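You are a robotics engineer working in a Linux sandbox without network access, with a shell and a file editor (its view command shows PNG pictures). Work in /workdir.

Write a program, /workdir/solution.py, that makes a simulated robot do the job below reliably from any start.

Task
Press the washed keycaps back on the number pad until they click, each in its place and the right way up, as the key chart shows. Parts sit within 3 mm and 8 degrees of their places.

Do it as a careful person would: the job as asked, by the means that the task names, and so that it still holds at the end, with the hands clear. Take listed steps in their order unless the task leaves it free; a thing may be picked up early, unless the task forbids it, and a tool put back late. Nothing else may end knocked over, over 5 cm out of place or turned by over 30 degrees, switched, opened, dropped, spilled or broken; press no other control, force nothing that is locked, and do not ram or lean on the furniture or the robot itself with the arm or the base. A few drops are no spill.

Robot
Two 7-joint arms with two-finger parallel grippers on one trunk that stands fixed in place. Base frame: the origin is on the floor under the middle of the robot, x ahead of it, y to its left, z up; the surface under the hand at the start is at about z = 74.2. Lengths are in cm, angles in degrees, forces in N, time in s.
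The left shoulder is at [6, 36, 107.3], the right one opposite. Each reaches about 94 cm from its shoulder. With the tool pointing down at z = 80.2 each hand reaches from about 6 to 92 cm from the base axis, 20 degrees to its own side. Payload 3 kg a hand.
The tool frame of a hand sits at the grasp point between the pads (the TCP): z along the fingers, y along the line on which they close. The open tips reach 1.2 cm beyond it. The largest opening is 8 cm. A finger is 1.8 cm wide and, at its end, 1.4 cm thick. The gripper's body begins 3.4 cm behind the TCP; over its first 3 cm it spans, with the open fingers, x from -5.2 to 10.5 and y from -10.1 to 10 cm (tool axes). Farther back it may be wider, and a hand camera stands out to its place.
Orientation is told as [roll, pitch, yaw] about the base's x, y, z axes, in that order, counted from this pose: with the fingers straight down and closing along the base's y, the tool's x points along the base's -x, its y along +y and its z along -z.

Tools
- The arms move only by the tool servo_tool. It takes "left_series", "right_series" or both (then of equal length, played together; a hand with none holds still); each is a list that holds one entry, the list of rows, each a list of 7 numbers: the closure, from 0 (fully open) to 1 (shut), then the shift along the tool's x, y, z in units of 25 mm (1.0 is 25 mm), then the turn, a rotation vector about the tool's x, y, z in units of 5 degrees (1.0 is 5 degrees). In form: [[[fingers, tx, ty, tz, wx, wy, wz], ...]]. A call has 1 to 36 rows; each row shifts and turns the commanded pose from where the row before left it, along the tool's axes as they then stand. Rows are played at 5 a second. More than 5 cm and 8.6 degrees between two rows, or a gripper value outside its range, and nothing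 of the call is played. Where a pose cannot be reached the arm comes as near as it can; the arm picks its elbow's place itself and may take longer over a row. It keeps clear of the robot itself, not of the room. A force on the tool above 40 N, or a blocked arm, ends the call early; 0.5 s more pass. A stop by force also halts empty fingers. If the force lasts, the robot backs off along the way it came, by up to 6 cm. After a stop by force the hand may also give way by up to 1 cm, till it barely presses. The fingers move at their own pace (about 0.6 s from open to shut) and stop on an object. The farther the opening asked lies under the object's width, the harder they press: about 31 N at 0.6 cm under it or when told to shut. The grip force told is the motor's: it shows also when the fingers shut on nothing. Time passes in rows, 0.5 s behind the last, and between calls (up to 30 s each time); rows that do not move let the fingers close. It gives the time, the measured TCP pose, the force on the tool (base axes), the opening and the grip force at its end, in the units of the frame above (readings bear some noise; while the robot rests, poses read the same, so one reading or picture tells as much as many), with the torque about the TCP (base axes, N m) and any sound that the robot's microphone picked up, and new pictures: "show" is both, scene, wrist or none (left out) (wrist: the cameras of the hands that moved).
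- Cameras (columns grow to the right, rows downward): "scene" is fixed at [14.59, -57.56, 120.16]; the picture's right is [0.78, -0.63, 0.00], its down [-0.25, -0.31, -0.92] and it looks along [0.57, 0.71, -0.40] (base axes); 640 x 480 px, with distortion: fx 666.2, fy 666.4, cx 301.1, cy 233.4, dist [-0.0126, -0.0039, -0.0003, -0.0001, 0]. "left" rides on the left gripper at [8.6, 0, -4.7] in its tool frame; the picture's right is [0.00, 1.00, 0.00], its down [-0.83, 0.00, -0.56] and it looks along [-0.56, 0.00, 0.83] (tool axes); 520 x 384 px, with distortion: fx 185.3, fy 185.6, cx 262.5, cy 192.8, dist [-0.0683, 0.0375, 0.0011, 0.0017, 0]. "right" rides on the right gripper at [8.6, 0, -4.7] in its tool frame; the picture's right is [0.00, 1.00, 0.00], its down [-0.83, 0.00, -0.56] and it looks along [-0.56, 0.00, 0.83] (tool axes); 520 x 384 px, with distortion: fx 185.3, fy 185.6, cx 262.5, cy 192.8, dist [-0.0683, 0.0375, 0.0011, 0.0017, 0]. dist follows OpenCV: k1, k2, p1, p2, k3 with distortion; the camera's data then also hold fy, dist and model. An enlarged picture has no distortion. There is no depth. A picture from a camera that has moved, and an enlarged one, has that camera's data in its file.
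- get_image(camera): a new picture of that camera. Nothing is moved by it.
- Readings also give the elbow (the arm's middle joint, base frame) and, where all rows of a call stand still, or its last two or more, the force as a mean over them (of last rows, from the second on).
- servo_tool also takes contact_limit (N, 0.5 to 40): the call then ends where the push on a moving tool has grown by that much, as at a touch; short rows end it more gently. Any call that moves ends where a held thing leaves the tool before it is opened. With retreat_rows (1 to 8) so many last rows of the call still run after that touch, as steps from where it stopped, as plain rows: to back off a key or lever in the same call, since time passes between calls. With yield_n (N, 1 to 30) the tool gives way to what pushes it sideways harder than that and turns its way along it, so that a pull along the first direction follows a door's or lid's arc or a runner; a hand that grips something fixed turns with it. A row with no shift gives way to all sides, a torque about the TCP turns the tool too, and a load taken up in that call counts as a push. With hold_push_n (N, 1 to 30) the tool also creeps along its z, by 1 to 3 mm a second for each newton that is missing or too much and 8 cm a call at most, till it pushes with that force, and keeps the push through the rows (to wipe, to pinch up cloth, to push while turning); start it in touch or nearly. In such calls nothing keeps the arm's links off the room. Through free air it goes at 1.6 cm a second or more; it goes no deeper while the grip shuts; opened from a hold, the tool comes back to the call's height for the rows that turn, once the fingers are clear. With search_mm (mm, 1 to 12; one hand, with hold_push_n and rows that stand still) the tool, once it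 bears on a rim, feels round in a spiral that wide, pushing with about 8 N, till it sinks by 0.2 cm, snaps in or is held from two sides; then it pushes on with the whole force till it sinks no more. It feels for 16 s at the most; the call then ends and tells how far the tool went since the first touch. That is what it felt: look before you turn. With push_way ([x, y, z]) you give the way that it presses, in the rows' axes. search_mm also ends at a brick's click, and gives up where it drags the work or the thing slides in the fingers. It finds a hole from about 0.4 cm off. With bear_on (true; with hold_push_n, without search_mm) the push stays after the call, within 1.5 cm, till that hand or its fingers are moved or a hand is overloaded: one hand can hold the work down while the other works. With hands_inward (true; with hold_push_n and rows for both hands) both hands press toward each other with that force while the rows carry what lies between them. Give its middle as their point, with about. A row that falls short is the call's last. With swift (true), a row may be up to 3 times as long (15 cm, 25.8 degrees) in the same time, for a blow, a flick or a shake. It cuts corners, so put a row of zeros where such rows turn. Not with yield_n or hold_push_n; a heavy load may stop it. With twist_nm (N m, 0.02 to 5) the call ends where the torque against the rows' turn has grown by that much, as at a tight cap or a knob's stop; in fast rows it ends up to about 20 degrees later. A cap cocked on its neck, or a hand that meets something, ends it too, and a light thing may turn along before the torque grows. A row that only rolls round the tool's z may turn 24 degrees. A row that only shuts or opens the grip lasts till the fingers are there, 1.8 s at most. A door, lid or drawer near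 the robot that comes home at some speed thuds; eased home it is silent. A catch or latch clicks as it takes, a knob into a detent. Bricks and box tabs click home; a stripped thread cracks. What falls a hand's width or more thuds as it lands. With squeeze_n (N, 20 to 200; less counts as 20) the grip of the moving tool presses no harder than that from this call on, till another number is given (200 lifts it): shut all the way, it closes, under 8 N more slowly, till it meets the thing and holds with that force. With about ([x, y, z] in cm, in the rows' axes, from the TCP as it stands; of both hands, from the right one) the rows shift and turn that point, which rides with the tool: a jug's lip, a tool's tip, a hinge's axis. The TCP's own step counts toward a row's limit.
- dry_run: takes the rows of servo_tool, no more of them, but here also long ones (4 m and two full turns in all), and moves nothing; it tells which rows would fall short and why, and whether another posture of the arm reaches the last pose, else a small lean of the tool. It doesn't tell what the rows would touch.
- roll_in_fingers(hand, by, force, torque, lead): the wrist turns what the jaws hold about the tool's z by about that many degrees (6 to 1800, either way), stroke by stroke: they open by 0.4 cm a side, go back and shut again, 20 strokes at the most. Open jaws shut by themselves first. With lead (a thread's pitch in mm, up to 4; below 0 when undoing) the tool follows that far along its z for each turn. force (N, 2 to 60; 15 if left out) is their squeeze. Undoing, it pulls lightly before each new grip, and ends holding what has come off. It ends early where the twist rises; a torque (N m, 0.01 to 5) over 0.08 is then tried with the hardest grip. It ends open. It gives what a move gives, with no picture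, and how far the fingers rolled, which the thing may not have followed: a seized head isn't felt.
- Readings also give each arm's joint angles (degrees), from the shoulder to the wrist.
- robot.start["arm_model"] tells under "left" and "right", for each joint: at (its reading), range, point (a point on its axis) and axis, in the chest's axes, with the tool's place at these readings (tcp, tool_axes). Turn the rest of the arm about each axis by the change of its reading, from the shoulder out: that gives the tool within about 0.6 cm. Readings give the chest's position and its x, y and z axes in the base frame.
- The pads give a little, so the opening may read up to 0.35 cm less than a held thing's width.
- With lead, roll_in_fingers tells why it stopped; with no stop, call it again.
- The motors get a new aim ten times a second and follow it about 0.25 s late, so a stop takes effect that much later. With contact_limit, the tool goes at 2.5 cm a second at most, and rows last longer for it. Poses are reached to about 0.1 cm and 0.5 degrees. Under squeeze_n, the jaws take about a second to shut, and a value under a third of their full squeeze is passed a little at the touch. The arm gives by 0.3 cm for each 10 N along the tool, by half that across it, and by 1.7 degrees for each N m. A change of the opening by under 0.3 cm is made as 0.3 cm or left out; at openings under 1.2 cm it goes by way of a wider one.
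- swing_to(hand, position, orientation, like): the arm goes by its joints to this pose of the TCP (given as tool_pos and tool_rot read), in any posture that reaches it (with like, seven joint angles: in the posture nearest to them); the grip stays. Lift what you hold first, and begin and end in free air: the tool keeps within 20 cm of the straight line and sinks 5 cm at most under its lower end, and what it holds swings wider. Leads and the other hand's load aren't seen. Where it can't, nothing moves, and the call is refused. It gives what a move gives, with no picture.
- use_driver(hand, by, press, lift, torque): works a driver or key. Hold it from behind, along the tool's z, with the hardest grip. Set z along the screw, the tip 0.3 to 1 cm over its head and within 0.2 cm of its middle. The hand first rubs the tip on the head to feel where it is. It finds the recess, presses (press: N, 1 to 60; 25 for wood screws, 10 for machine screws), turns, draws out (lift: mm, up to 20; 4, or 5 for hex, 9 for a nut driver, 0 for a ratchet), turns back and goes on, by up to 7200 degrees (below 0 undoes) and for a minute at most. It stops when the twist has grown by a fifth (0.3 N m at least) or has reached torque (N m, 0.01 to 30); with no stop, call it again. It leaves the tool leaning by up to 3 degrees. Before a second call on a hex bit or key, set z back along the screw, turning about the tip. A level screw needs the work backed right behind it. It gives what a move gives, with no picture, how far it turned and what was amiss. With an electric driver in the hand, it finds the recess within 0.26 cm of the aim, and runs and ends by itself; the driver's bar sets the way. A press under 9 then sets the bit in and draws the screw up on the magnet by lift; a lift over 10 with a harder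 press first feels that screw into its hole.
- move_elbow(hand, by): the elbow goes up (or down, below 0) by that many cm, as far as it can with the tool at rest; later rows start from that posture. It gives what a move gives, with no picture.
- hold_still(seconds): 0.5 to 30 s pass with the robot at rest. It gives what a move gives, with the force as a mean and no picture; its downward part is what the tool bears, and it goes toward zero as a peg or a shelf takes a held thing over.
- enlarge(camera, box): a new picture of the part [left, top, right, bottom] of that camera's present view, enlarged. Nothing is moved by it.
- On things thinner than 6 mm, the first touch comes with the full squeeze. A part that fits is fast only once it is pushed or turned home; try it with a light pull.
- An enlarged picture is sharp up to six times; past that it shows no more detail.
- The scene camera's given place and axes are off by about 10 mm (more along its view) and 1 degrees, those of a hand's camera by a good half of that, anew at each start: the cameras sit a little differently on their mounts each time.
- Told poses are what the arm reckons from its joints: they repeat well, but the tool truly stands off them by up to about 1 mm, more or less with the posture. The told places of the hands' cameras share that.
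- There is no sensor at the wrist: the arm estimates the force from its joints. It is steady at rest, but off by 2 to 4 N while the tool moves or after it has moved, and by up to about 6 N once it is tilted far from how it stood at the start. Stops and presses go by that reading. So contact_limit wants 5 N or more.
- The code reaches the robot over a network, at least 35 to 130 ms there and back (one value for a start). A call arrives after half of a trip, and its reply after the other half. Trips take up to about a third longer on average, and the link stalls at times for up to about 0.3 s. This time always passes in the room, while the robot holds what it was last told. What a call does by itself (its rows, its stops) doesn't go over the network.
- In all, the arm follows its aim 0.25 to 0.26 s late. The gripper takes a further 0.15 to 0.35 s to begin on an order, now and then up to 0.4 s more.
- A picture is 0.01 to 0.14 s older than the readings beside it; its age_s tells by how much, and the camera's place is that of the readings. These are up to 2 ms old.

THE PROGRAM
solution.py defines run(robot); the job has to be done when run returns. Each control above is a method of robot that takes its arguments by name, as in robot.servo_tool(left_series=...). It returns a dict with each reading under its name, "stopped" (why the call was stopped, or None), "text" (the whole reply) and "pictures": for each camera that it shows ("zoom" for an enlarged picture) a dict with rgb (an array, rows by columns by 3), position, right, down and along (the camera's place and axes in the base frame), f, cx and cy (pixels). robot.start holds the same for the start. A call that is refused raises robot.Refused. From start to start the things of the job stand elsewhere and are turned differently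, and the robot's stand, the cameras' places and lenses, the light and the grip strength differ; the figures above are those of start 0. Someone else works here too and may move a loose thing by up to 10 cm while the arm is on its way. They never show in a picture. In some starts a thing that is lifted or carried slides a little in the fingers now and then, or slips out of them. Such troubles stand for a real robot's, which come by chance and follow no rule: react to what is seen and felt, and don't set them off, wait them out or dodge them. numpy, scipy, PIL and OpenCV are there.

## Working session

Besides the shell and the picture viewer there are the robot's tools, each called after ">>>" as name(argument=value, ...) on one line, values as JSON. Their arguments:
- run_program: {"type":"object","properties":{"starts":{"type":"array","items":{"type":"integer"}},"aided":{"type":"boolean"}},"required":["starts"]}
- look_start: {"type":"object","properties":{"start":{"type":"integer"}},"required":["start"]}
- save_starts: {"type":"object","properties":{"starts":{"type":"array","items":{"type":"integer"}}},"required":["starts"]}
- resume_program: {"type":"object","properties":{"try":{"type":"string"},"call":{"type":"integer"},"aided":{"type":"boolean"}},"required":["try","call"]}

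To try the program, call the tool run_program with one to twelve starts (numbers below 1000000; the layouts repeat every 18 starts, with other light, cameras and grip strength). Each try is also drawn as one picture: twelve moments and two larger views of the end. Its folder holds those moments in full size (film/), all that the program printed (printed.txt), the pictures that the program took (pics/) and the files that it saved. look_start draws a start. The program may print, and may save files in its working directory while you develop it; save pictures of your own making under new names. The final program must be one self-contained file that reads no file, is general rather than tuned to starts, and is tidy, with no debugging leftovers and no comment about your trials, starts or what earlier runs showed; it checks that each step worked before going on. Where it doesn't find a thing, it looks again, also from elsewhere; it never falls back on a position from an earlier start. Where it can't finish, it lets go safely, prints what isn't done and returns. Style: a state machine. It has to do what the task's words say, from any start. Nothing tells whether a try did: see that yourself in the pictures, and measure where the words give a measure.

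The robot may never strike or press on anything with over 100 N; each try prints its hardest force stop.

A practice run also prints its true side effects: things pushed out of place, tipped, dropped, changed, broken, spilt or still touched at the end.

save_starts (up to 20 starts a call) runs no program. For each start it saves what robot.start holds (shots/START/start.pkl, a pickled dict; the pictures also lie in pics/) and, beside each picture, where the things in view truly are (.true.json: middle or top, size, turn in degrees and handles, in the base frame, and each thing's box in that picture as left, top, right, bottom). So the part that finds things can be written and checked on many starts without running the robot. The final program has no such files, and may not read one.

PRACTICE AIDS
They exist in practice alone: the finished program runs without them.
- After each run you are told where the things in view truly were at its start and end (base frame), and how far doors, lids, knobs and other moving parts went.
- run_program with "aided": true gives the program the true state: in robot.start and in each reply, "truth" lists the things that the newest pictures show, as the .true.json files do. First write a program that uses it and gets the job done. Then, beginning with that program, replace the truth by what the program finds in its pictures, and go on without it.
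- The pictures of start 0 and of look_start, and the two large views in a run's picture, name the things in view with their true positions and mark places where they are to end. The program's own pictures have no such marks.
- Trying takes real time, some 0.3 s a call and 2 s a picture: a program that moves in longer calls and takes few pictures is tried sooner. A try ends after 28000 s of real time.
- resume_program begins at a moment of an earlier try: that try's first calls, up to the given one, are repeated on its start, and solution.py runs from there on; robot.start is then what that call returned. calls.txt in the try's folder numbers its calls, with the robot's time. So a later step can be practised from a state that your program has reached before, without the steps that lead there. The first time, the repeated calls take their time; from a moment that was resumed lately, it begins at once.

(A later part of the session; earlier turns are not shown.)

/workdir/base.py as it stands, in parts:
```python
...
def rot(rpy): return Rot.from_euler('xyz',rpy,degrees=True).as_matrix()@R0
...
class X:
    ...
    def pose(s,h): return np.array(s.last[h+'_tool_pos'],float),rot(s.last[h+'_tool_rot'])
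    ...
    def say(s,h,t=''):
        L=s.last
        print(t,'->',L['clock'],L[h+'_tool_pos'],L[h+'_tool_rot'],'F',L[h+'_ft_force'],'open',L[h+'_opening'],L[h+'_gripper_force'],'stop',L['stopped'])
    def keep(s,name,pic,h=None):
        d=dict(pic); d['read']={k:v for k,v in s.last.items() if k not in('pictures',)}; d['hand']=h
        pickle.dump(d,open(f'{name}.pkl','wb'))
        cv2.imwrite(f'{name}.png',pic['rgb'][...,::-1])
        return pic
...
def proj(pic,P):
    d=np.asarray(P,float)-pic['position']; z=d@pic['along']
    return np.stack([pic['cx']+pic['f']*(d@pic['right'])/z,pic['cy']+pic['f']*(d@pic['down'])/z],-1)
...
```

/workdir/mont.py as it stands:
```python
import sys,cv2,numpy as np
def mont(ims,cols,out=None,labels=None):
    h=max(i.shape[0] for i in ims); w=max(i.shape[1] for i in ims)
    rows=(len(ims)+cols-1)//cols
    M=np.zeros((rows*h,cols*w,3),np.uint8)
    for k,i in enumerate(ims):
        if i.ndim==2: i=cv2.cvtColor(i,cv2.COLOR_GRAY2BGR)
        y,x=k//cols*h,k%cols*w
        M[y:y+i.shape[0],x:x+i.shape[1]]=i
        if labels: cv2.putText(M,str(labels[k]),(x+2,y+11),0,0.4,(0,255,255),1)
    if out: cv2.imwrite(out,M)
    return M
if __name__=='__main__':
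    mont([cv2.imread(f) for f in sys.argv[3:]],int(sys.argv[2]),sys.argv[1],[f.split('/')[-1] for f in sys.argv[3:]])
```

View /workdir/v/m.png

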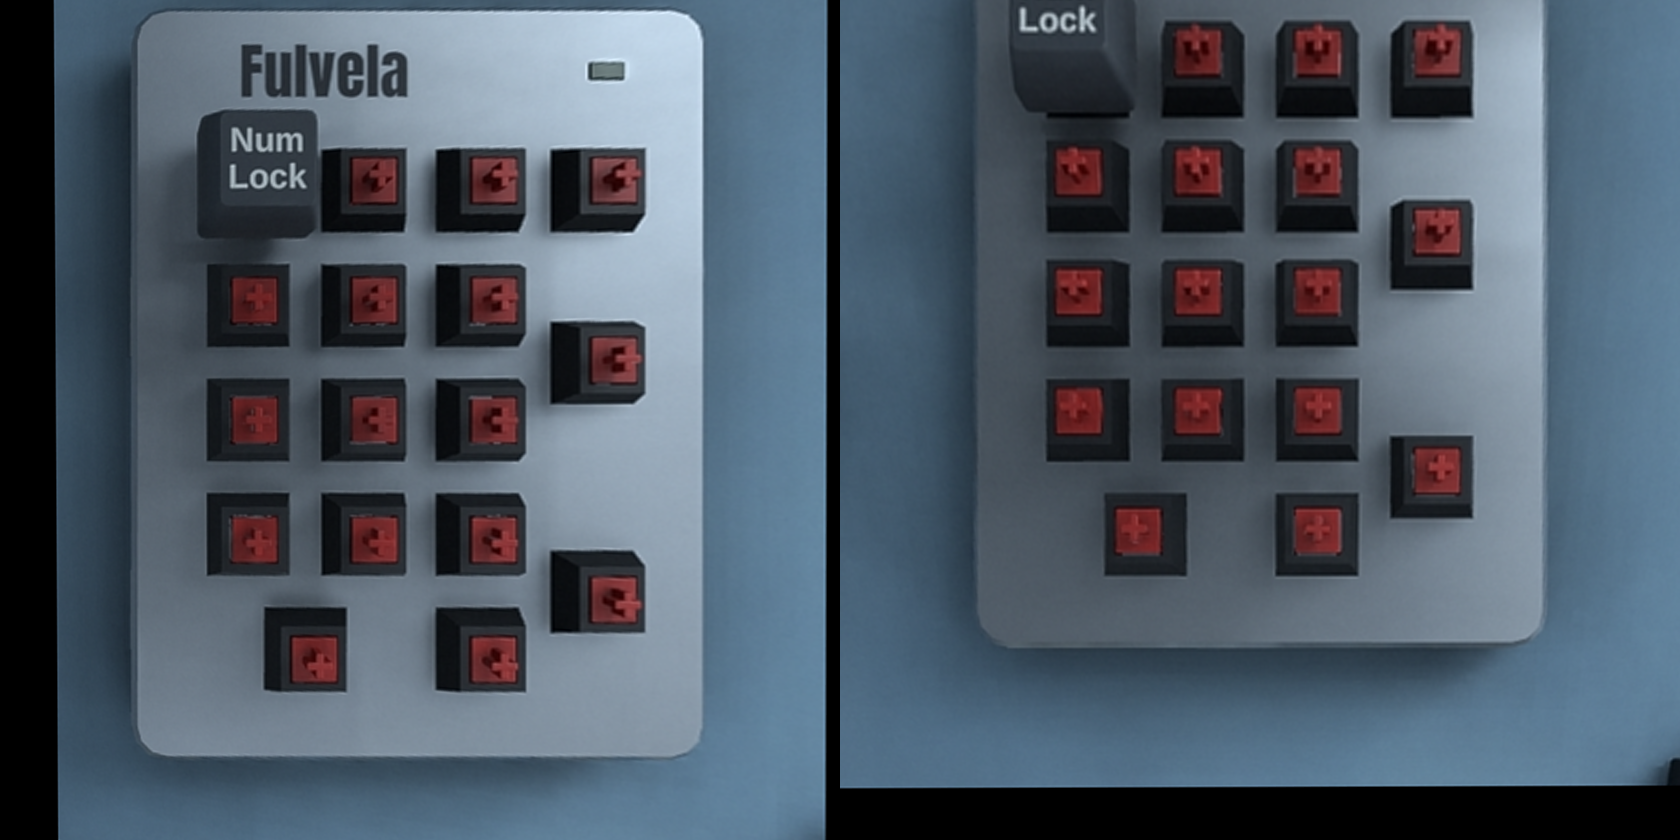

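```bash
cd /workdir; cat > geo1.py <<'E'
import numpy as np, cv2, pickle, glob
from scipy.optimize import least_squares
from scipy import ndimage as ndi
from base import *
np.set_printoptions(suppress=True,linewidth=200)
KEYS={'slash':(0,1),'star':(0,2),'minus':(0,3),'seven':(1,0),'eight':(1,1),'nine':(1,2),'plus':(1.5,3),'four':(2,0),'five':(2,1),'six':(2,2),'one':(3,0),'two':(3,1),'three':(3,2),'enter':(3.5,3),'zero':(4,.5),'point':(4,2)}
G=np.array([[2-r,1.5-c,0] for r,c in KEYS.values()])
def Rz(a): return Rot.from_euler('z',a,degrees=True).as_matrix()
V=[pickle.load(open(f,'rb')) for f in sorted(glob.glob('runs/004_start0/[pqr]*.pkl'))]
def red(v):
    f=v['rgb'].astype(np.float32); return f[...,0]-np.maximum(f[...,1],f[...,2])
def cam(v,he):
    A=np.stack([v['right'],v['down'],v['along']],1); u,_,w=np.linalg.svd(A); A=u@w
    return v['position']+A@he[:3], A@Rot.from_rotvec(he[3:],degrees=True).as_matrix()
def pr(v,he,P):
    c,A=cam(v,he); d=(P-c)@A
    return d[:,:2]/d[:,2:]*v['f']+[v['cx'],v['cy']]
obs=[]
pairs=[]
for v in V[:14]:
    m=(red(v)>25).astype(np.uint8); m=ndi.binary_fill_holes(cv2.morphologyEx(m,cv2.MORPH_CLOSE,np.ones((3,3)))).astype(np.uint8)
    n,l,st,ce=cv2.connectedComponentsWithStats(m); o=ce[1:][st[1:,4]>60]
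    c,A=cam(v,np.zeros(6)); d=np.c_[(o-[v['cx'],v['cy']])/v['f'],np.ones(len(o))]@A.T
    best=None
    for z in np.arange(75,78.1,.25):
        w=(c+d*((z-c[2])/d[:,2])[:,None])[:,:2]
        for t in (w[:,None]-G[None,:,:2]*1.905).reshape(-1,2):
            D=np.linalg.norm((G[:,:2]*1.905+t)[:,None]-w[None],axis=2); s=np.minimum(D.min(1),.5).sum()
            if best is None or s<best[0]: best=(s,z,t,D)
    pairs.append((best[3].min(1)<.45,o[best[3].argmin(1)])); print(round(best[0],2),best[1],best[2].round(2),pairs[-1][0].sum())
x=np.r_[np.zeros(6),67.7,2.2,76.4,0,1.905]
def pts(x): return G*x[10]@Rz(x[9]).T+x[6:9]
def res(x): return np.concatenate([(pr(v,x[:6],pts(x))-o)[ok].ravel() for v,(ok,o) in zip(V,pairs)])
r=least_squares(res,x,loss='soft_l1'); x=r.x; print(x.round(3),np.std(r.fun),len(r.fun))
np.save('x0.npy',x)
E
python3 geo1.py; python3 geo2.py
```

```text
0.62 77.5 [68.21  2.82] 16
0.26 77.25 [68.47  2.86] 16
0.32 77.25 [68.43  2.85] 16
0.7 77.5 [68.15  2.83] 16
0.23 77.25 [68.37  3.23] 16
0.24 77.25 [68.03  3.47] 16
0.44 77.25 [68.03  3.52] 16
0.32 77.25 [68.45  2.81] 16
0.29 77.25 [68.16  2.48] 16
0.35 77.25 [67.78  2.39] 16
1.0 77.25 [67.74  2.38] 15
0.23 77.0 [67.78  2.14] 16
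0.19 77.0 [68.77  2.81] 16
0.53 77.5 [68.06  2.84] 16
[ 0.047 -0.8    0.501  0.729  0.284 -0.038 67.897  2.947 76.307 -0.04   1.895] 0.5951758422951312 446
[ 0.044 -0.838  0.469  0.617  0.294 -0.011 67.9    2.961 76.268 -0.022] [ 1.9    0.364  0.362  0.686 -0.642] 0.15122750997217776 7205
[ 0.056 -0.891  0.464  0.521  0.286  0.045 67.9    2.974 76.228 -0.079] [ 1.906  0.364  0.363  0.688 -0.644] 0.14265805812699187 7153
[ 0.051 -0.894  0.466  0.514  0.298  0.033 67.902  2.973 76.222 -0.059] [ 1.906  0.364  0.364  0.689 -0.643] 0.14070050776470572 7104
[ 0.047 -0.897  0.466  0.507  0.315  0.018 67.9    2.973 76.222 -0.037] [ 1.906  0.364  0.364  0.688 -0.643] 0.13667193381430454 7067
[ 0.048 -0.898  0.468  0.502  0.311  0.027 67.9    2.974 76.221 -0.047] [ 1.906  0.364  0.364  0.688 -0.643] 0.1378394903116778 7068
[ 0.05  -0.898  0.471  0.5    0.303  0.037 67.9    2.974 76.22  -0.06 ] [ 1.906  0.364  0.364  0.688 -0.643] 0.1375637999459609 7066
[[-0.002  0.005  0.004  0.014 -0.002 -0.007]
 [-0.01  -0.018  0.006 -0.007 -0.014 -0.004]
 [ 0.002  0.009 -0.008  0.013 -0.029 -0.008]
 [-0.002 -0.006 -0.012  0.036  0.03   0.014]
 [ 0.004  0.006 -0.009 -0.045  0.015 -0.   ]
 [-0.012  0.021 -0.011 -0.081  0.027  0.014]
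 [-0.005  0.019 -0.002 -0.061  0.007  0.004]
 [ 0.005  0.016 -0.001  0.032  0.048  0.017]
 [ 0.036  0.027  0.01   0.129  0.004  0.01 ]
 [ 0.014 -0.006  0.01   0.095 -0.049 -0.075]
 [ 0.048  0.011  0.009  0.072 -0.052 -0.036]
 [-0.001 -0.025  0.015 -0.014 -0.02  -0.014]
 [ 0.019 -0.004  0.014 -0.007  0.024 -0.019]
 [ 0.003 -0.024  0.007 -0.02  -0.015  0.011]
 [-0.027 -0.08  -0.009 -0.254  0.002  0.041]
 [ 0.001 -0.013 -0.008  0.014 -0.01  -0.006]
 [-0.015  0.014 -0.014 -0.031 -0.     0.006]
 [-0.029  0.004 -0.007  0.111  0.006  0.026]
 [-0.033 -0.061 -0.025 -0.015  0.26   0.302]
 [ 0.106  0.014  0.066 -0.054 -0.608 -0.334]]
```

View /workdir/v/m.png

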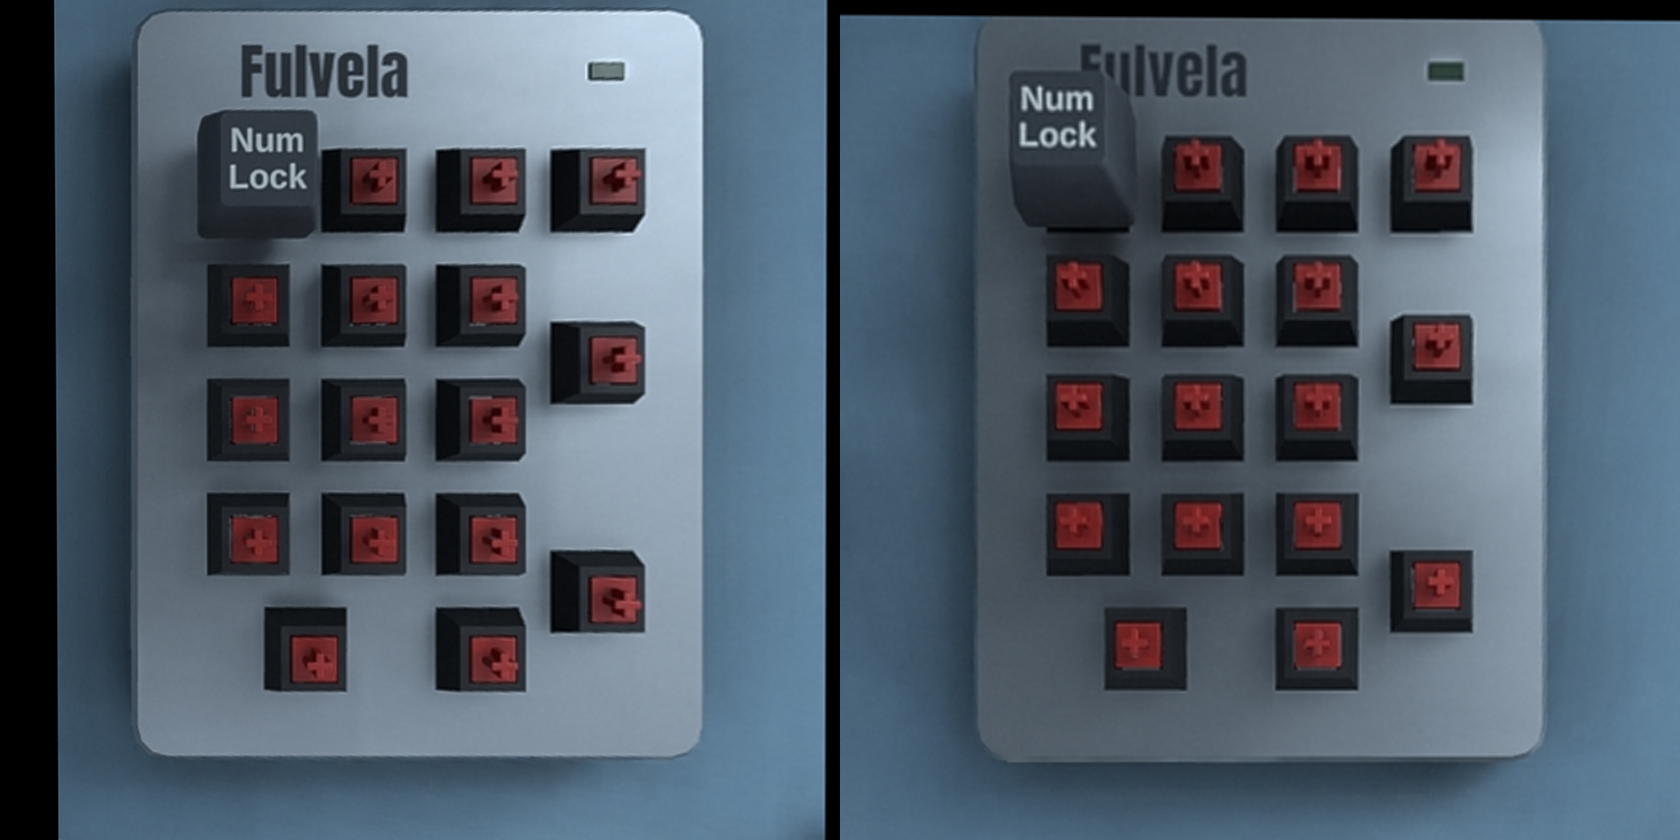

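```bash
cd /workdir; cat > geo3.py <<'E'
exec(open('geo1.py').read().split('obs=[]')[0])
from mont import mont
x,g,dv=pickle.load(open('g2.pkl','rb'))
def W(x,P): return P@Rz(x[9]).T+x[6:9]
def prv(k,P): return pr(V[k],x[:6]+dv[k],W(x,P))
def ortho(k,z,lim=7,s=60,c=(0,0)):
    a=(np.arange(int(2*lim*s))+.5)/s-lim; Y,Xx=np.meshgrid(-a+c[1],-a+c[0]); u=prv(k,np.c_[Xx.ravel(),Y.ravel(),np.full(Xx.size,z)]).reshape(*Xx.shape,2).astype(np.float32)
    return cv2.remap(V[k]['rgb'][...,::-1],u[...,0],u[...,1],cv2.INTER_CUBIC)
c=(3.81,2.8575)
for z in np.arange(.9,1.6,.04):
    I=[ortho(k,z,.55,60,c).mean(2) for k in (1,2,5,8,9,10,11,12)]; I=[(i-i.mean())/i.std() for i in I]
    print(round(z,2),np.mean(I,0).std().round(3),end='; ')
print()
def show(k,P,size=1.6):
    u=prv(k,P); m=u.mean(0); r=np.ptp(u,axis=0).max()*.8; S=400/(2*r)
    im=cv2.warpAffine(V[k]['rgb'][...,::-1],np.array([[S,0,200-S*m[0]],[0,S,200-S*m[1]]]),(400,400),flags=cv2.INTER_CUBIC)
    im=(255*(im/255.)**.6).astype(np.uint8)
    for q in (u-m)*S+200: cv2.circle(im,tuple(np.round(q).astype(int)),2,(0,255,0),-1)
    return im
def sq(a,z,c): return np.array([[c[0]+i*a,c[1]+j*a,z] for i in(-1,1) for j in(-1,1)])
ims=[show(k,np.r_[sq(.9,.1,c),sq(.62,1.26,c)]) for k in (8,9,10,11,12,17,18,19)]
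c2=(-3.81,-.9525)
ims+=[show(k,np.r_[sq(.364,0,c2),sq(.5,0,c2),np.array([[.2,0,.38],[-.2,0,.38],[0,.2,.38],[0,-.2,.38]])+[*c2,0]]) for k in (15,16,3,10)]
mont(ims,4,'v/m.png')
E
python3 geo3.py
```

```text
0.9 0.571; 0.94 0.566; 0.98 0.59; 1.02 0.619; 1.06 0.616; 1.1 0.668; 1.14 0.754; 1.18 0.93; 1.22 0.937; 1.26 0.755; 1.3 0.656; 1.34 0.596; 1.38 0.587; 1.42 0.553; 1.46 0.52; 1.5 0.501; 1.54 0.456; 1.58 0.419; 
```

View /workdir/v/m.png

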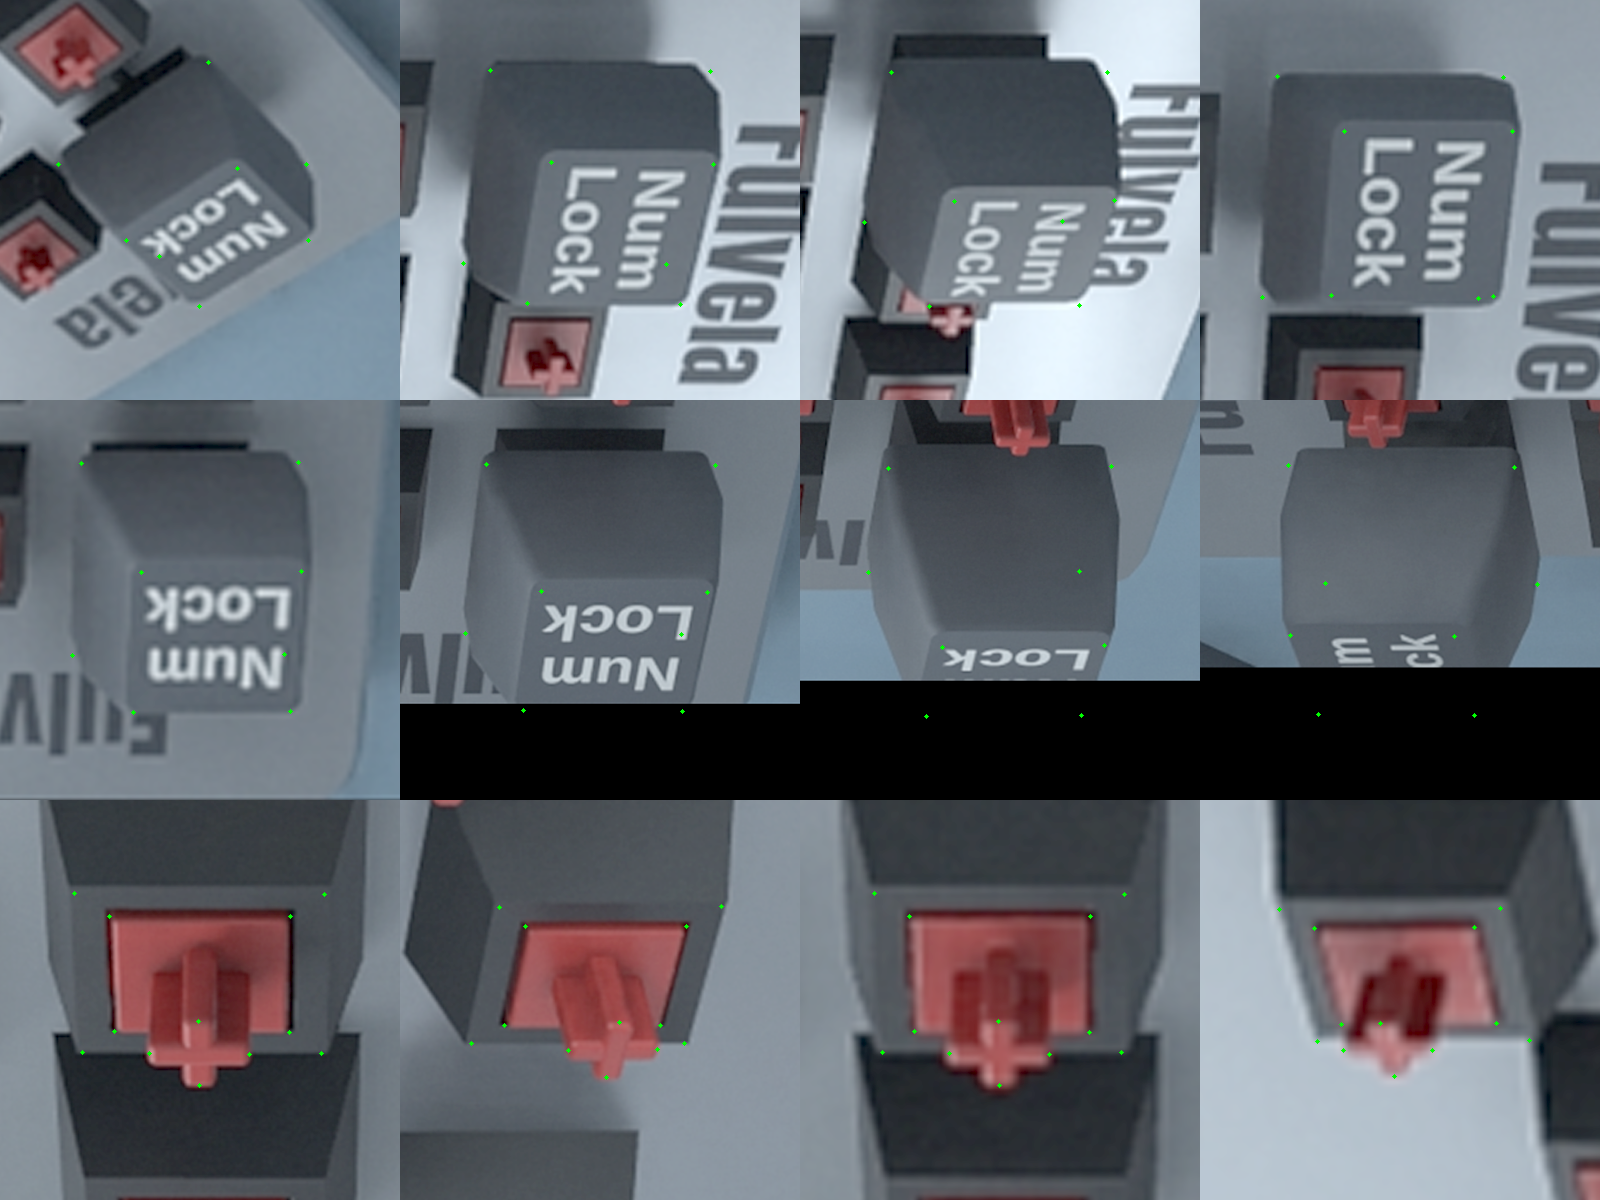

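```bash
cd /workdir; cat >> base.py <<'E'
KEYS={'slash':(0,1),'star':(0,2),'minus':(0,3),'seven':(1,0),'eight':(1,1),'nine':(1,2),'plus':(1.5,3),'four':(2,0),'five':(2,1),'six':(2,2),'one':(3,0),'two':(3,1),'three':(3,2),'enter':(3.5,3),'zero':(4,.5),'point':(4,2)}
def slot0(k): r,c=KEYS[k]; return np.array([67.9+(2-r)*1.905,2.974+(1.5-c)*1.905,76.22])
class Y(X):
    def __init__(s,robot):
        super().__init__(robot); s.cmd={h:s.pose(h) for h in('left','right')}; s.T={}; s.upd(robot.start)
    def upd(s,r):
        for t in r.get('truth') or []: s.T[t['name'].split()[0]]=t
    def mv(s,h,p,o,g=None,step=4.,turn=8.,hold=0,quiet=False,**k):
        rows=s.rows(h,[(p,rot(o))],g,step,turn,s.cmd[h])
        if g is not None: s.g[h]=g
        rows+=[[s.g[h],0,0,0,0,0,0]]*hold
        for i in range(0,len(rows),36):
            s.last=s.r.servo_tool(**{h+'_series':[rows[i:i+36]]},**k); s.upd(s.last)
        s.cmd[h]=(np.array(p,float),rot(o))
        if s.last['stopped']: s.cmd[h]=s.pose(h)
        if not quiet: s.say(h,f'mv {np.round(p,2)} {np.round(o,1)}')
        ex=[l for l in s.last['text'].split('\n') if not l.startswith(('left','right','chest','clock'))]
        if ex: print('    TEXT',ex)
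        return s.last
    def zoom(s,cam,box,name,key=None):
        r=s.r.enlarge(camera=cam,box=[int(b) for b in box]); s.upd(r)
        p=dict(r['pictures']['zoom']); p['truth']=r.get('truth')
        if key: print('    ',name,[(t['centre'],t['yaw'],t['tilt'],t['foot_top_z']) for t in r.get('truth',[]) if t['name'].startswith(key)])
        return s.keep(name,p,cam)
    def hand(s,h,name,key=None): return s.zoom(h,[262-66,290-58,262+66,290+42],name,key)
    def side(s,P,name,key=None):
        u=proj(s.r.start['pictures']['scene'],P); return s.zoom('scene',[u[0]-53,u[1]-40,u[0]+53,u[1]+40],name,key)
E
cat base.py > solution.py; cat >> solution.py <<'E'
def run(robot):
    x=Y(robot); h='left'
    x.mv('right',[45,-40,105],[0,0,0])
    for key,kq,zt in (('slash',0,76.0),):
        t=x.T[key]; psi=(t['yaw']-90+kq+180)%360-180; c=np.array(t['centre'])
        x.mv(h,[c[0],c[1],82],[0,0,psi],g=.6)
        x.mv(h,[c[0],c[1],zt],[0,0,psi],step=1.5,hold=2); x.hand(h,key+'0',key)
        x.mv(h,[c[0],c[1],zt],[0,0,psi],g=1,hold=6,squeeze_n=20); x.hand(h,key+'1',key)
        x.mv(h,[c[0],c[1],80],[0,0,psi],step=1.5,hold=2); x.hand(h,key+'2',key)
        s=slot0(key); z0=s[2]+(zt-74.2)
        x.mv(h,[s[0],s[1],80],[0,0,kq],hold=2); x.hand(h,key+'3',key)
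        for i,dz in enumerate([.8,.5,.4,.3,.2,.1,0,-.1,-.2,-.3,-.4,-.5,-.6,-.8]):
            x.mv(h,[s[0],s[1],z0+dz],[0,0,kq],step=.5,hold=3); x.side(s,f'{key}_s{i:02d}',key)
            if i%3==0: x.hand(h,f'{key}_h{i:02d}')
        x.mv(h,x.cmd[h][0],[0,0,kq],g=.7,hold=4)
        x.mv(h,[s[0],s[1],82],[0,0,kq],step=1); x.side(s,f'{key}_s99',key)
E
```

```text
(no output)
```

>>> run_program(starts=[0], aided=true)

```text
start 0: the program ran to its end; ended at 40 s after 46 calls; force stops 0; side effects: none; picture: runs/005_start0/film.png
truly, at the start (base frame, cm): slash keycap middle [75.7, 13.2, 74.8], turned 42.0 degrees; star keycap middle [74.8, 22.4, 74.8], turned 14.0 degrees; minus keycap middle [66.6, 12.4, 74.8], turned -158.0 degrees; seven keycap middle [73.3, -10.2, 74.8], turned -113.0 degrees; eight keycap middle [90.6, 26.2, 74.8], turned 119.0 degrees; nine keycap middle [62.8, -15.3, 74.8], turned 60.0 degrees; plus keycap middle [65.6, 20.5, 74.8], turned -34.0 degrees; four keycap middle [68.5, 43.6, 74.8], turned 116.0 degrees; five keycap middle [57.2, 20.7, 74.8], turned -82.0 degrees; six keycap middle [68.6, -25.0, 74.8], turned 173.0 degrees; one keycap middle [55.9, -0.9, 74.8], turned 83.0 degrees; two keycap middle [65.9, 28.7, 74.8], turned 137.0 degrees; three keycap middle [54.2, -20.3, 74.8], turned 1.0 degrees; enter keycap middle [60.3, -10.3, 74.8], turned -79.0 degrees; zero keycap middle [53.2, -14.0, 74.8], turned 166.0 degrees; point keycap middle [59.2, -5.2, 74.8], turned 82.0 degrees
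truly, at the end (base frame, cm): slash keycap middle [75.7, 13.2, 74.8], turned 42.0 degrees; star keycap middle [74.8, 22.4, 74.8], turned 14.0 degrees; minus keycap middle [66.6, 12.4, 74.8], turned -158.0 degrees; seven keycap middle [73.3, -10.2, 74.8], turned -113.0 degrees; eight keycap middle [90.6, 26.2, 74.8], turned 119.0 degrees; nine keycap middle [62.8, -15.3, 74.8], turned 60.0 degrees; plus keycap middle [65.6, 20.5, 74.8], turned -34.0 degrees; four keycap middle [68.5, 43.6, 74.8], turned 116.0 degrees; five keycap middle [57.2, 20.7, 74.8], turned -82.0 degrees; six keycap middle [68.6, -25.0, 74.8], turned 173.0 degrees; one keycap middle [55.9, -0.9, 74.8], turned 83.0 degrees; two keycap middle [65.9, 28.7, 74.8], turned 137.0 degrees; three keycap middle [54.2, -20.3, 74.8], turned 1.0 degrees; enter keycap middle [60.3, -10.3, 74.8], turned -79.0 degrees; zero keycap middle [53.2, -14.0, 74.8], turned 166.0 degrees; point keycap middle [59.2, -5.2, 74.8], turned 82.0 degrees
1  3.93 78.42] [0 0 0] -> 17.4 [71.7, 3.96, 78.47] [0.0, 0.0, -0.1] F [-0.6, -0.5, 1.8] open 0.0 23.9 stop None
     slash_s02 [([75.7, 13.2, 74.8], 42.0, 0, [74.2, 75.4])]
mv [71.71  3.93 78.32] [0 0 0] -> 19.0 [71.7, 3.96, 78.38] [0.0, 0.0, -0.1] F [-1.1, -0.9, 1.7] open 0.0 24.0 stop None
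    TEXT ['heard: click']
     slash_s03 [([75.7, 13.2, 74.8], 42.0, 0, [74.2, 75.4])]
mv [71.71  3.93 78.22] [0 0 0] -> 20.7 [71.71, 3.96, 78.27] [0.0, 0.0, -0.1] F [-0.9, -0.8, 2.2] open 0.0 24.2 stop None
     slash_s04 [([75.7, 13.2, 74.8], 42.0, 0, [74.2, 75.4])]
mv [71.71  3.93 78.12] [0 0 0] -> 22.2 [71.71, 3.96, 78.27] [0.0, -0.1, -0.1] F [-1.2, -0.7, 3.8] open 0.0 24.2 stop None
     slash_s05 [([75.7, 13.2, 74.8], 42.0, 0, [74.2, 75.4])]
mv [71.71  3.93 78.02] [0 0 0] -> 23.7 [71.71, 3.96, 78.26] [0.1, -0.1, -0.1] F [-2.4, -0.1, 5.5] open 0.0 24.1 stop None
     slash_s06 [([75.7, 13.2, 74.8], 42.0, 0, [74.2, 75.4])]
mv [71.71  3.93 77.92] [0 0 0] -> 25.4 [71.71, 3.96, 78.26] [0.1, -0.1, 0.0] F [-3.1, 0.4, 7.4] open 0.0 24.6 stop None
     slash_s07 [([75.7, 13.2, 74.8], 42.0, 0, [74.2, 75.4])]
mv [71.71  3.93 77.82] [0 0 0] -> 27.0 [71.71, 3.96, 78.26] [0.2, -0.1, 0.0] F [-4.0, 0.8, 9.1] open 0.0 24.1 stop None
     slash_s08 [([75.7, 13.2, 74.8], 42.0, 0, [74.2, 75.4])]
mv [71.71  3.93 77.72] [0 0 0] -> 28.6 [71.71, 3.96, 78.25] [0.2, -0.1, 0.0] F [-4.9, 1.3, 10.8] open 0.0 24.4 stop None
     slash_s09 [([75.7, 13.2, 74.8], 42.0, 0, [74.2, 75.4])]
mv [71.71  3.93 77.62] [0 0 0] -> 30.2 [71.71, 3.96, 78.25] [0.2, -0.1, 0.0] F [-5.7, 1.6, 12.7] open 0.0 24.4 stop None
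     slash_s10 [([75.7, 13.2, 74.8], 42.0, 0, [74.2, 75.4])]
mv [71.71  3.93 77.52] [0 0 0] -> 31.8 [71.71, 3.95, 78.25] [0.3, -0.1, 0.0] F [-6.7, 2.1, 14.5] open 0.0 24.3 stop None
     slash_s11 [([75.7, 13.2, 74.8], 42.0, 0, [74.2, 75.4])]
mv [71.71  3.93 77.42] [0 0 0] -> 33.4 [71.71, 3.95, 78.24] [0.3, -0.1, 0.0] F [-7.6, 2.5, 16.5] open 0.0 24.3 stop None
     slash_s12 [([75.7, 13.2, 74.8], 42.0, 0, [74.2, 75.4])]
mv [71.71  3.93 77.22] [0 0 0] -> 35.0 [71.71, 3.95, 78.24] [0.4, -0.2, 0.0] F [-9.4, 3.5, 19.8] open 0.0 24.7 stop None
     slash_s13 [([75.7, 13.2, 74.8], 42.0, 0, [74.2, 75.4])]
mv [71.71  3.93 77.22] [0 0 0] -> 38.2 [71.67, 3.95, 78.28] [0.4, -0.1, 0.0] F [-0.7, -0.7, 2.1] open 2.4 0.0 stop None
mv [71.71  3.93 82.  ] [0 0 0] -> 39.8 [71.74, 3.95, 82.07] [0.0, 0.1, 0.0] F [0.7, -0.6, -0.5] open 2.4 0.0 stop None
     slash_s99 [([75.7, 13.2, 74.8], 42.0, 0, [74.2, 75.4])]
```

```bash
cd /workdir; R=$(ls -d runs/* | tail -1); cut -c1-260 $R/printed.txt; cd $R;  python3 ../../mont.py ../../v/m.png 4 slash[0-3].png slash_h0[0369].png slash_s0[0369].png slash_s13.png slash_s99.png
```

```text
mv [ 45 -40 105] [0 0 0] -> 1.4 [44.99, -39.99, 105.02] [0.1, -0.2, 0.1] F [2.1, 1.7, 1.0] open 8.0 0.1 stop None
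mv [75.7 13.2 82. ] [  0.   0. -48.] -> 3.9 [75.76, 13.17, 82.03] [-0.1, 0.2, -48.0] F [0.0, -0.5, -1.1] open 3.17 0.0 stop None
mv [75.7 13.2 76. ] [  0.   0. -48.] -> 5.7 [75.67, 13.18, 76.01] [0.0, 0.1, -47.9] F [-0.7, 0.7, -0.2] open 3.17 0.0 stop None
     slash0 [([75.7, 13.2, 74.8], 42.0, 0, [74.2, 75.4])]
mv [75.7 13.2 76. ] [  0.   0. -48.] -> 8.6 [75.74, 13.11, 76.34] [0.2, -0.3, -47.9] F [-1.4, 0.3, 4.3] open 1.51 19.2 stop None
     slash1 [([75.7, 13.2, 74.8], 42.0, 0, [74.2, 75.4])]
mv [75.7 13.2 80. ] [  0.   0. -48.] -> 9.8 [75.67, 13.14, 78.66] [0.2, 0.1, -47.9] F [-0.7, 0.3, 0.2] open 0.0 24.4 stop stopped in row 3 (left hand): the held thing left the tool; the commanded pose is now the measured one
    TEXT ['stopped in row 3 (left hand): the held thing left the tool; the commanded pose is now the measured one']
     slash2 [([75.7, 13.2, 74.8], 42.0, 0, [74.2, 75.4])]
mv [71.71  3.93 80.  ] [0 0 0] -> 12.2 [71.71, 3.98, 79.97] [0.0, -0.1, 0.0] F [-1.5, -0.3, -0.5] open 0.0 23.4 stop None
     slash3 [([75.7, 13.2, 74.8], 42.0, 0, [74.2, 75.4])]
mv [71.71  3.93 78.82] [0 0 0] -> 14.2 [71.72, 3.96, 78.81] [0.0, 0.0, -0.1] F [-0.7, -0.1, 1.7] open 0.0 24.5 stop None
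     slash_s00 [([75.7, 13.2, 74.8], 42.0, 0, [74.2, 75.4])]
mv [71.71  3.93 78.52] [0 0 0] -> 15.9 [71.7, 3.96, 78.53] [0.0, 0.0, -0.1] F [-1.2, -0.4, 1.5] open 0.0 24.5 stop None
     slash_s01 [([75.7, 13.2, 74.8], 42.0, 0, [74.2, 75.4])]
mv [71.71  3.93 78.42] [0 0 0] -> 17.4 [71.7, 3.96, 78.47] [0.0, 0.0, -0.1] F [-0.6, -0.5, 1.8] open 0.0 23.9 stop None
     slash_s02 [([75.7, 13.2, 74.8], 42.0, 0, [74.2, 75.4])]
mv [71.71  3.93 78.32] [0 0 0] -> 19.0 [71.7, 3.96, 78.38] [0.0, 0.0, -0.1] F [-1.1, -0.9, 1.7] open 0.0 24.0 stop None
    TEXT ['heard: click']
     slash_s03 [([75.7, 13.2, 74.8], 42.0, 0, [74.2, 75.4])]
mv [71.71  3.93 78.22] [0 0 0] -> 20.7 [71.71, 3.96, 78.27] [0.0, 0.0, -0.1] F [-0.9, -0.8, 2.2] open 0.0 24.2 stop None
     slash_s04 [([75.7, 13.2, 74.8], 42.0, 0, [74.2, 75.4])]
mv [71.71  3.93 78.12] [0 0 0] -> 22.2 [71.71, 3.96, 78.27] [0.0, -0.1, -0.1] F [-1.2, -0.7, 3.8] open 0.0 24.2 stop None
     slash_s05 [([75.7, 13.2, 74.8], 42.0, 0, [74.2, 75.4])]
mv [71.71  3.93 78.02] [0 0 0] -> 23.7 [71.71, 3.96, 78.26] [0.1, -0.1, -0.1] F [-2.4, -0.1, 5.5] open 0.0 24.1 stop None
     slash_s06 [([75.7, 13.2, 74.8], 42.0, 0, [74.2, 75.4])]
mv [71.71  3.93 77.92] [0 0 0] -> 25.4 [71.71, 3.96, 78.26] [0.1, -0.1, 0.0] F [-3.1, 0.4, 7.4] open 0.0 24.6 stop None
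     slash_s07 [([75.7, 13.2, 74.8], 42.0, 0, [74.2, 75.4])]
mv [71.71  3.93 77.82] [0 0 0] -> 27.0 [71.71, 3.96, 78.26] [0.2, -0.1, 0.0] F [-4.0, 0.8, 9.1] open 0.0 24.1 stop None
     slash_s08 [([75.7, 13.2, 74.8], 42.0, 0, [74.2, 75.4])]
mv [71.71  3.93 77.72] [0 0 0] -> 28.6 [71.71, 3.96, 78.25] [0.2, -0.1, 0.0] F [-4.9, 1.3, 10.8] open 0.0 24.4 stop None
     slash_s09 [([75.7, 13.2, 74.8], 42.0, 0, [74.2, 75.4])]
mv [71.71  3.93 77.62] [0 0 0] -> 30.2 [71.71, 3.96, 78.25] [0.2, -0.1, 0.0] F [-5.7, 1.6, 12.7] open 0.0 24.4 stop None
     slash_s10 [([75.7, 13.2, 74.8], 42.0, 0, [74.2, 75.4])]
mv [71.71  3.93 77.52] [0 0 0] -> 31.8 [71.71, 3.95, 78.25] [0.3, -0.1, 0.0] F [-6.7, 2.1, 14.5] open 0.0 24.3 stop None
     slash_s11 [([75.7, 13.2, 74.8], 42.0, 0, [74.2, 75.4])]
mv [71.71  3.93 77.42] [0 0 0] -> 33.4 [71.71, 3.95, 78.24] [0.3, -0.1, 0.0] F [-7.6, 2.5, 16.5] open 0.0 24.3 stop None
     slash_s12 [([75.7, 13.2, 74.8], 42.0, 0, [74.2, 75.4])]
mv [71.71  3.93 77.22] [0 0 0] -> 35.0 [71.71, 3.95, 78.24] [0.4, -0.2, 0.0] F [-9.4, 3.5, 19.8] open 0.0 24.7 stop None
     slash_s13 [([75.7, 13.2, 74.8], 42.0, 0, [74.2, 75.4])]
mv [71.71  3.93 77.22] [0 0 0] -> 38.2 [71.67, 3.95, 78.28] [0.4, -0.1, 0.0] F [-0.7, -0.7, 2.1] open 2.4 0.0 stop None
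mv [71.71  3.93 82.  ] [0 0 0] -> 39.8 [71.74, 3.95, 82.07] [0.0, 0.1, 0.0] F [0.7, -0.6, -0.5] open 2.4 0.0 stop None
     slash_s99 [([75.7, 13.2, 74.8], 42.0, 0, [74.2, 75.4])]
```

View /workdir/v/m.png

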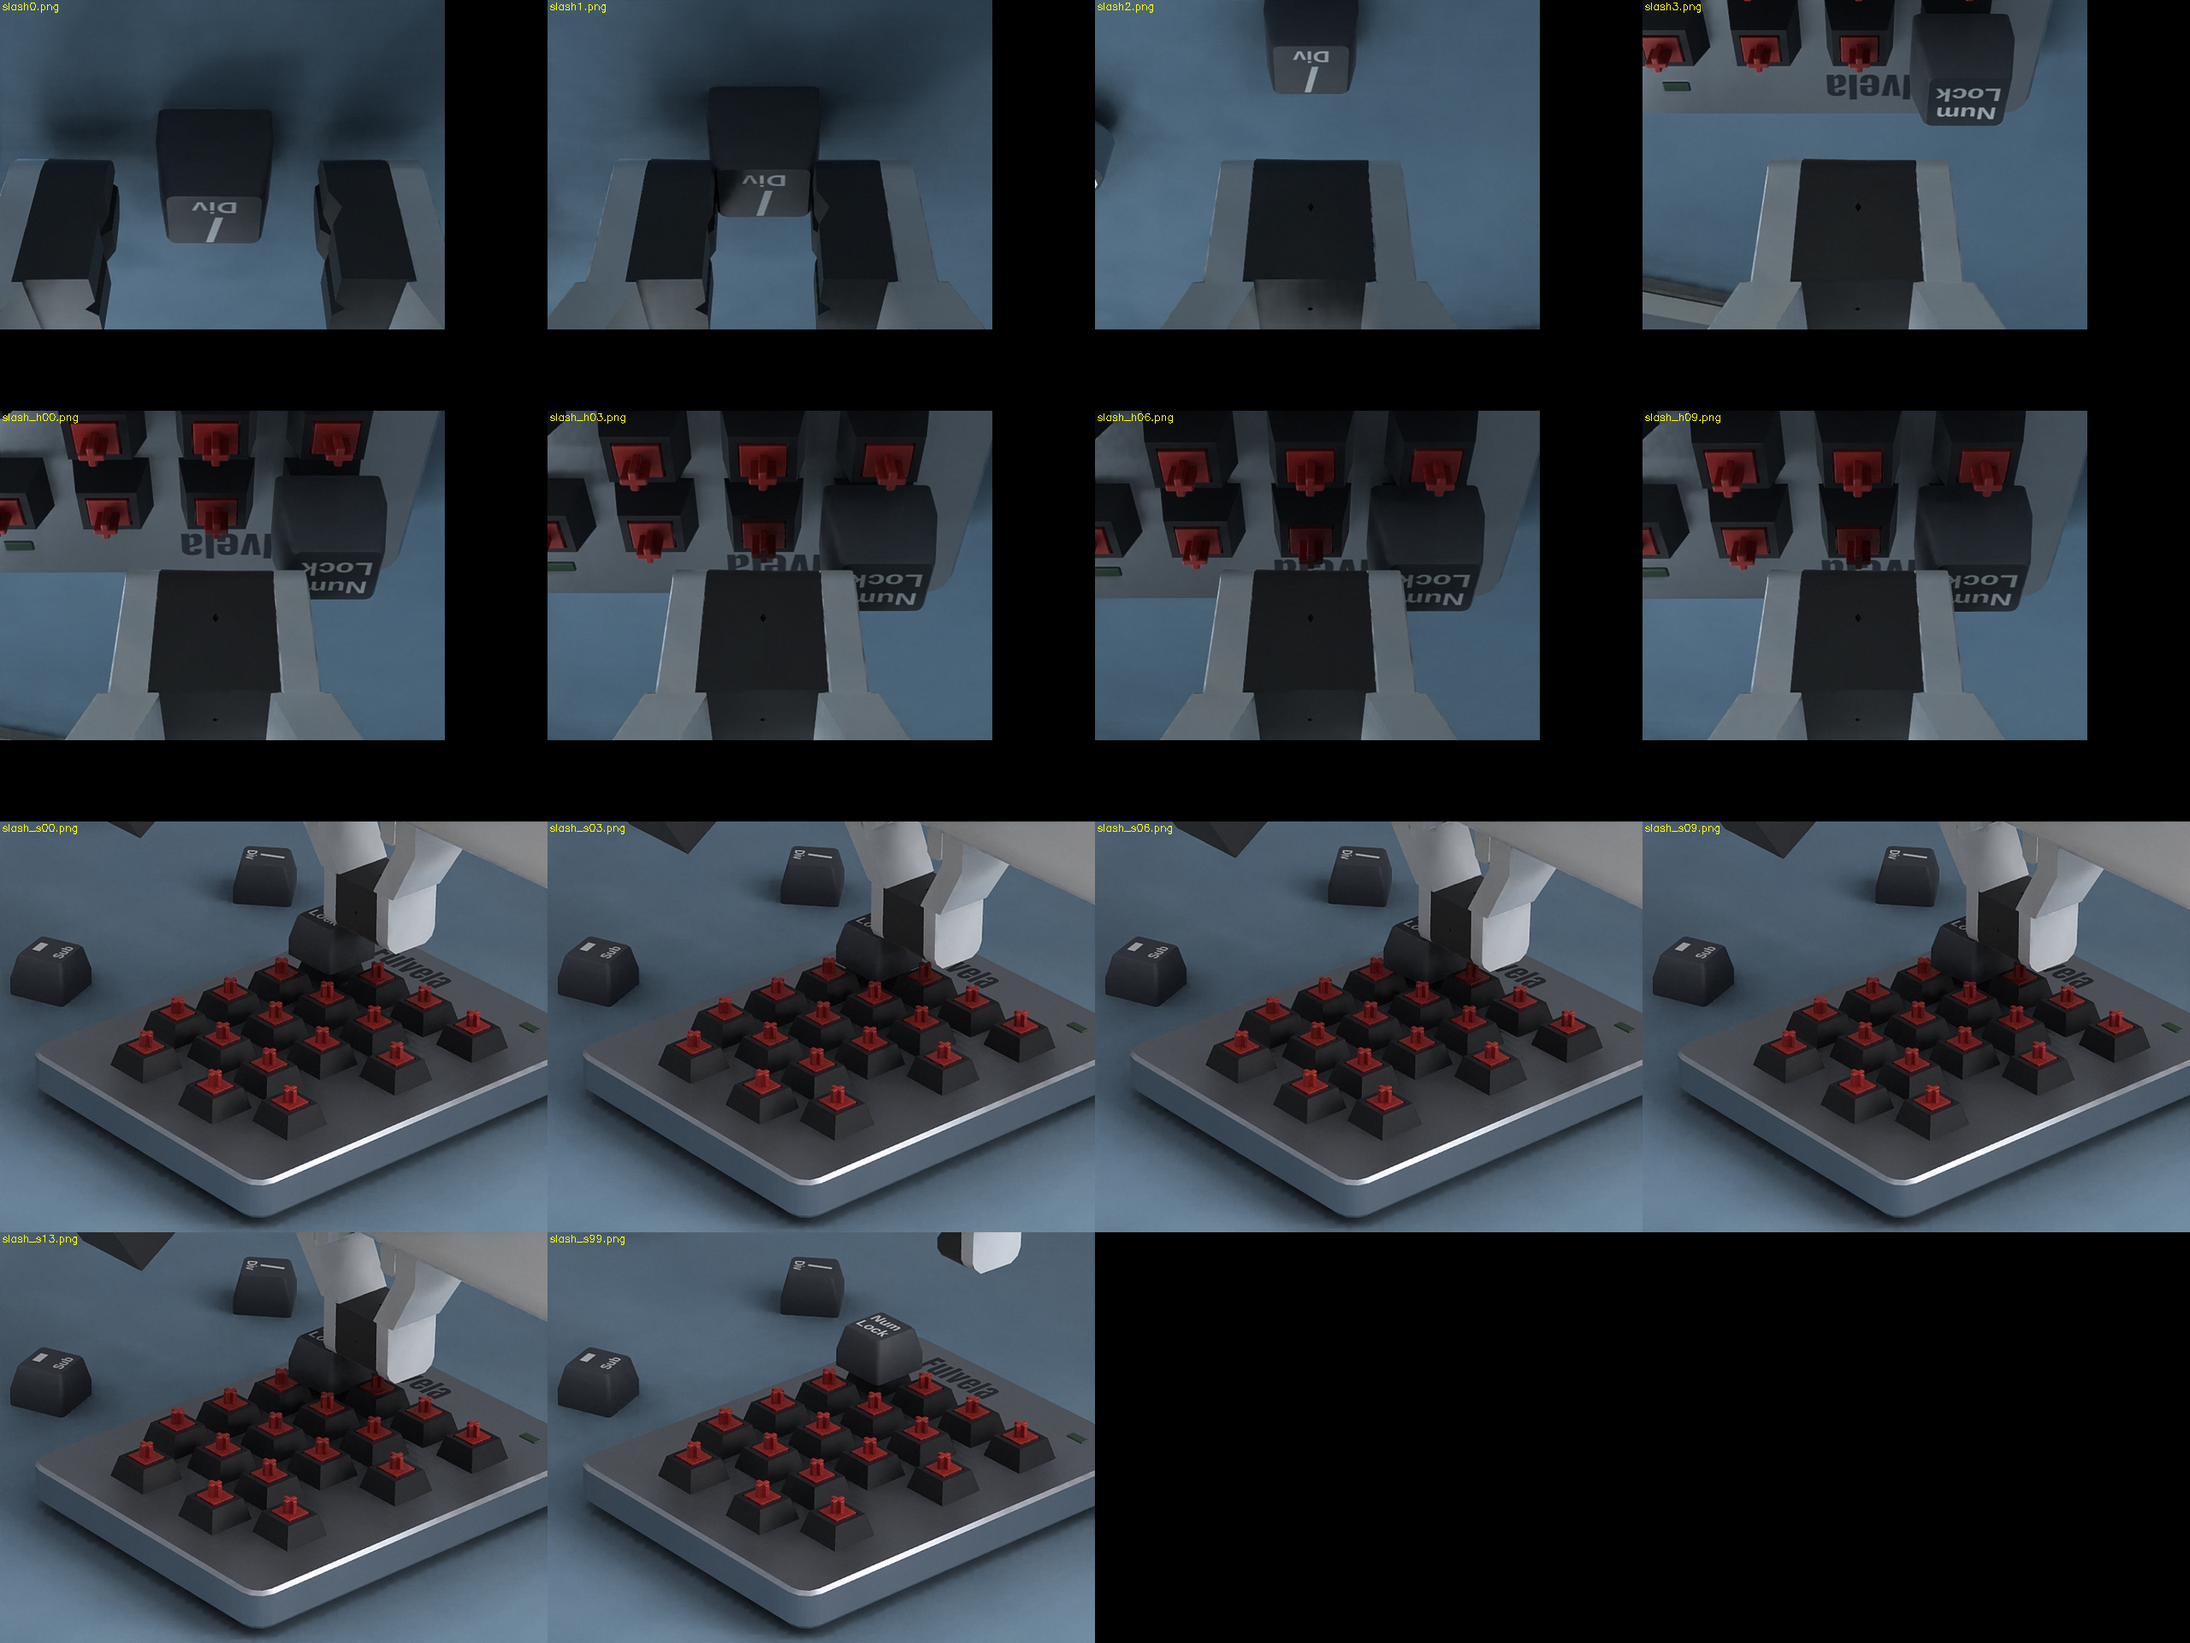

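```bash
cd /workdir; cat base.py > solution.py; cat >> solution.py <<'E'
def run(robot):
    x=Y(robot); h='left'
    x.mv('right',[45,-40,105],[0,0,0])
    key='minus'
    i=0
    for zt,op,sq in ((75.45,0,20),(75.6,0,20),(75.75,0,20),(75.75,1.55,200),(75.9,1.5,200),(76.0,1.5,200),(76.0,1.4,200),(76.2,1.35,200),(75.6,0,200)):
        t=x.T[key]; psi=(t['yaw']+45)%90-45; c=np.array(t['centre'])
        print('=====',zt,op,sq,t['centre'],t['yaw'],t['tilt'])
        x.mv(h,[c[0],c[1],79],[0,0,psi],g=.65,quiet=True,hold=2)
        x.mv(h,[c[0],c[1],zt],[0,0,psi],step=1.,hold=2)
        x.mv(h,[c[0],c[1],zt],[0,0,psi],g=1-op/8,squeeze_n=sq)
        x.mv(h,[c[0],c[1],zt],[0,0,psi],hold=4)
        x.mv(h,[c[0],c[1],zt+.8],[0,0,psi],step=.4,hold=1); x.hand(h,f'g{i}a',key)
        x.last=robot.hold_still(seconds=6); x.say(h,'hold'); x.hand(h,f'g{i}b',key)
        x.mv(h,[c[0],c[1],zt+.1],[0,0,psi],step=.4,hold=1,quiet=True)
        x.mv(h,[c[0],c[1],zt+.1],[0,0,psi],g=.65,hold=3,quiet=True)
        x.mv(h,[c[0],c[1],79],[0,0,psi],quiet=True,show='wrist')
        i+=1
E
```

```text
(no output)
```

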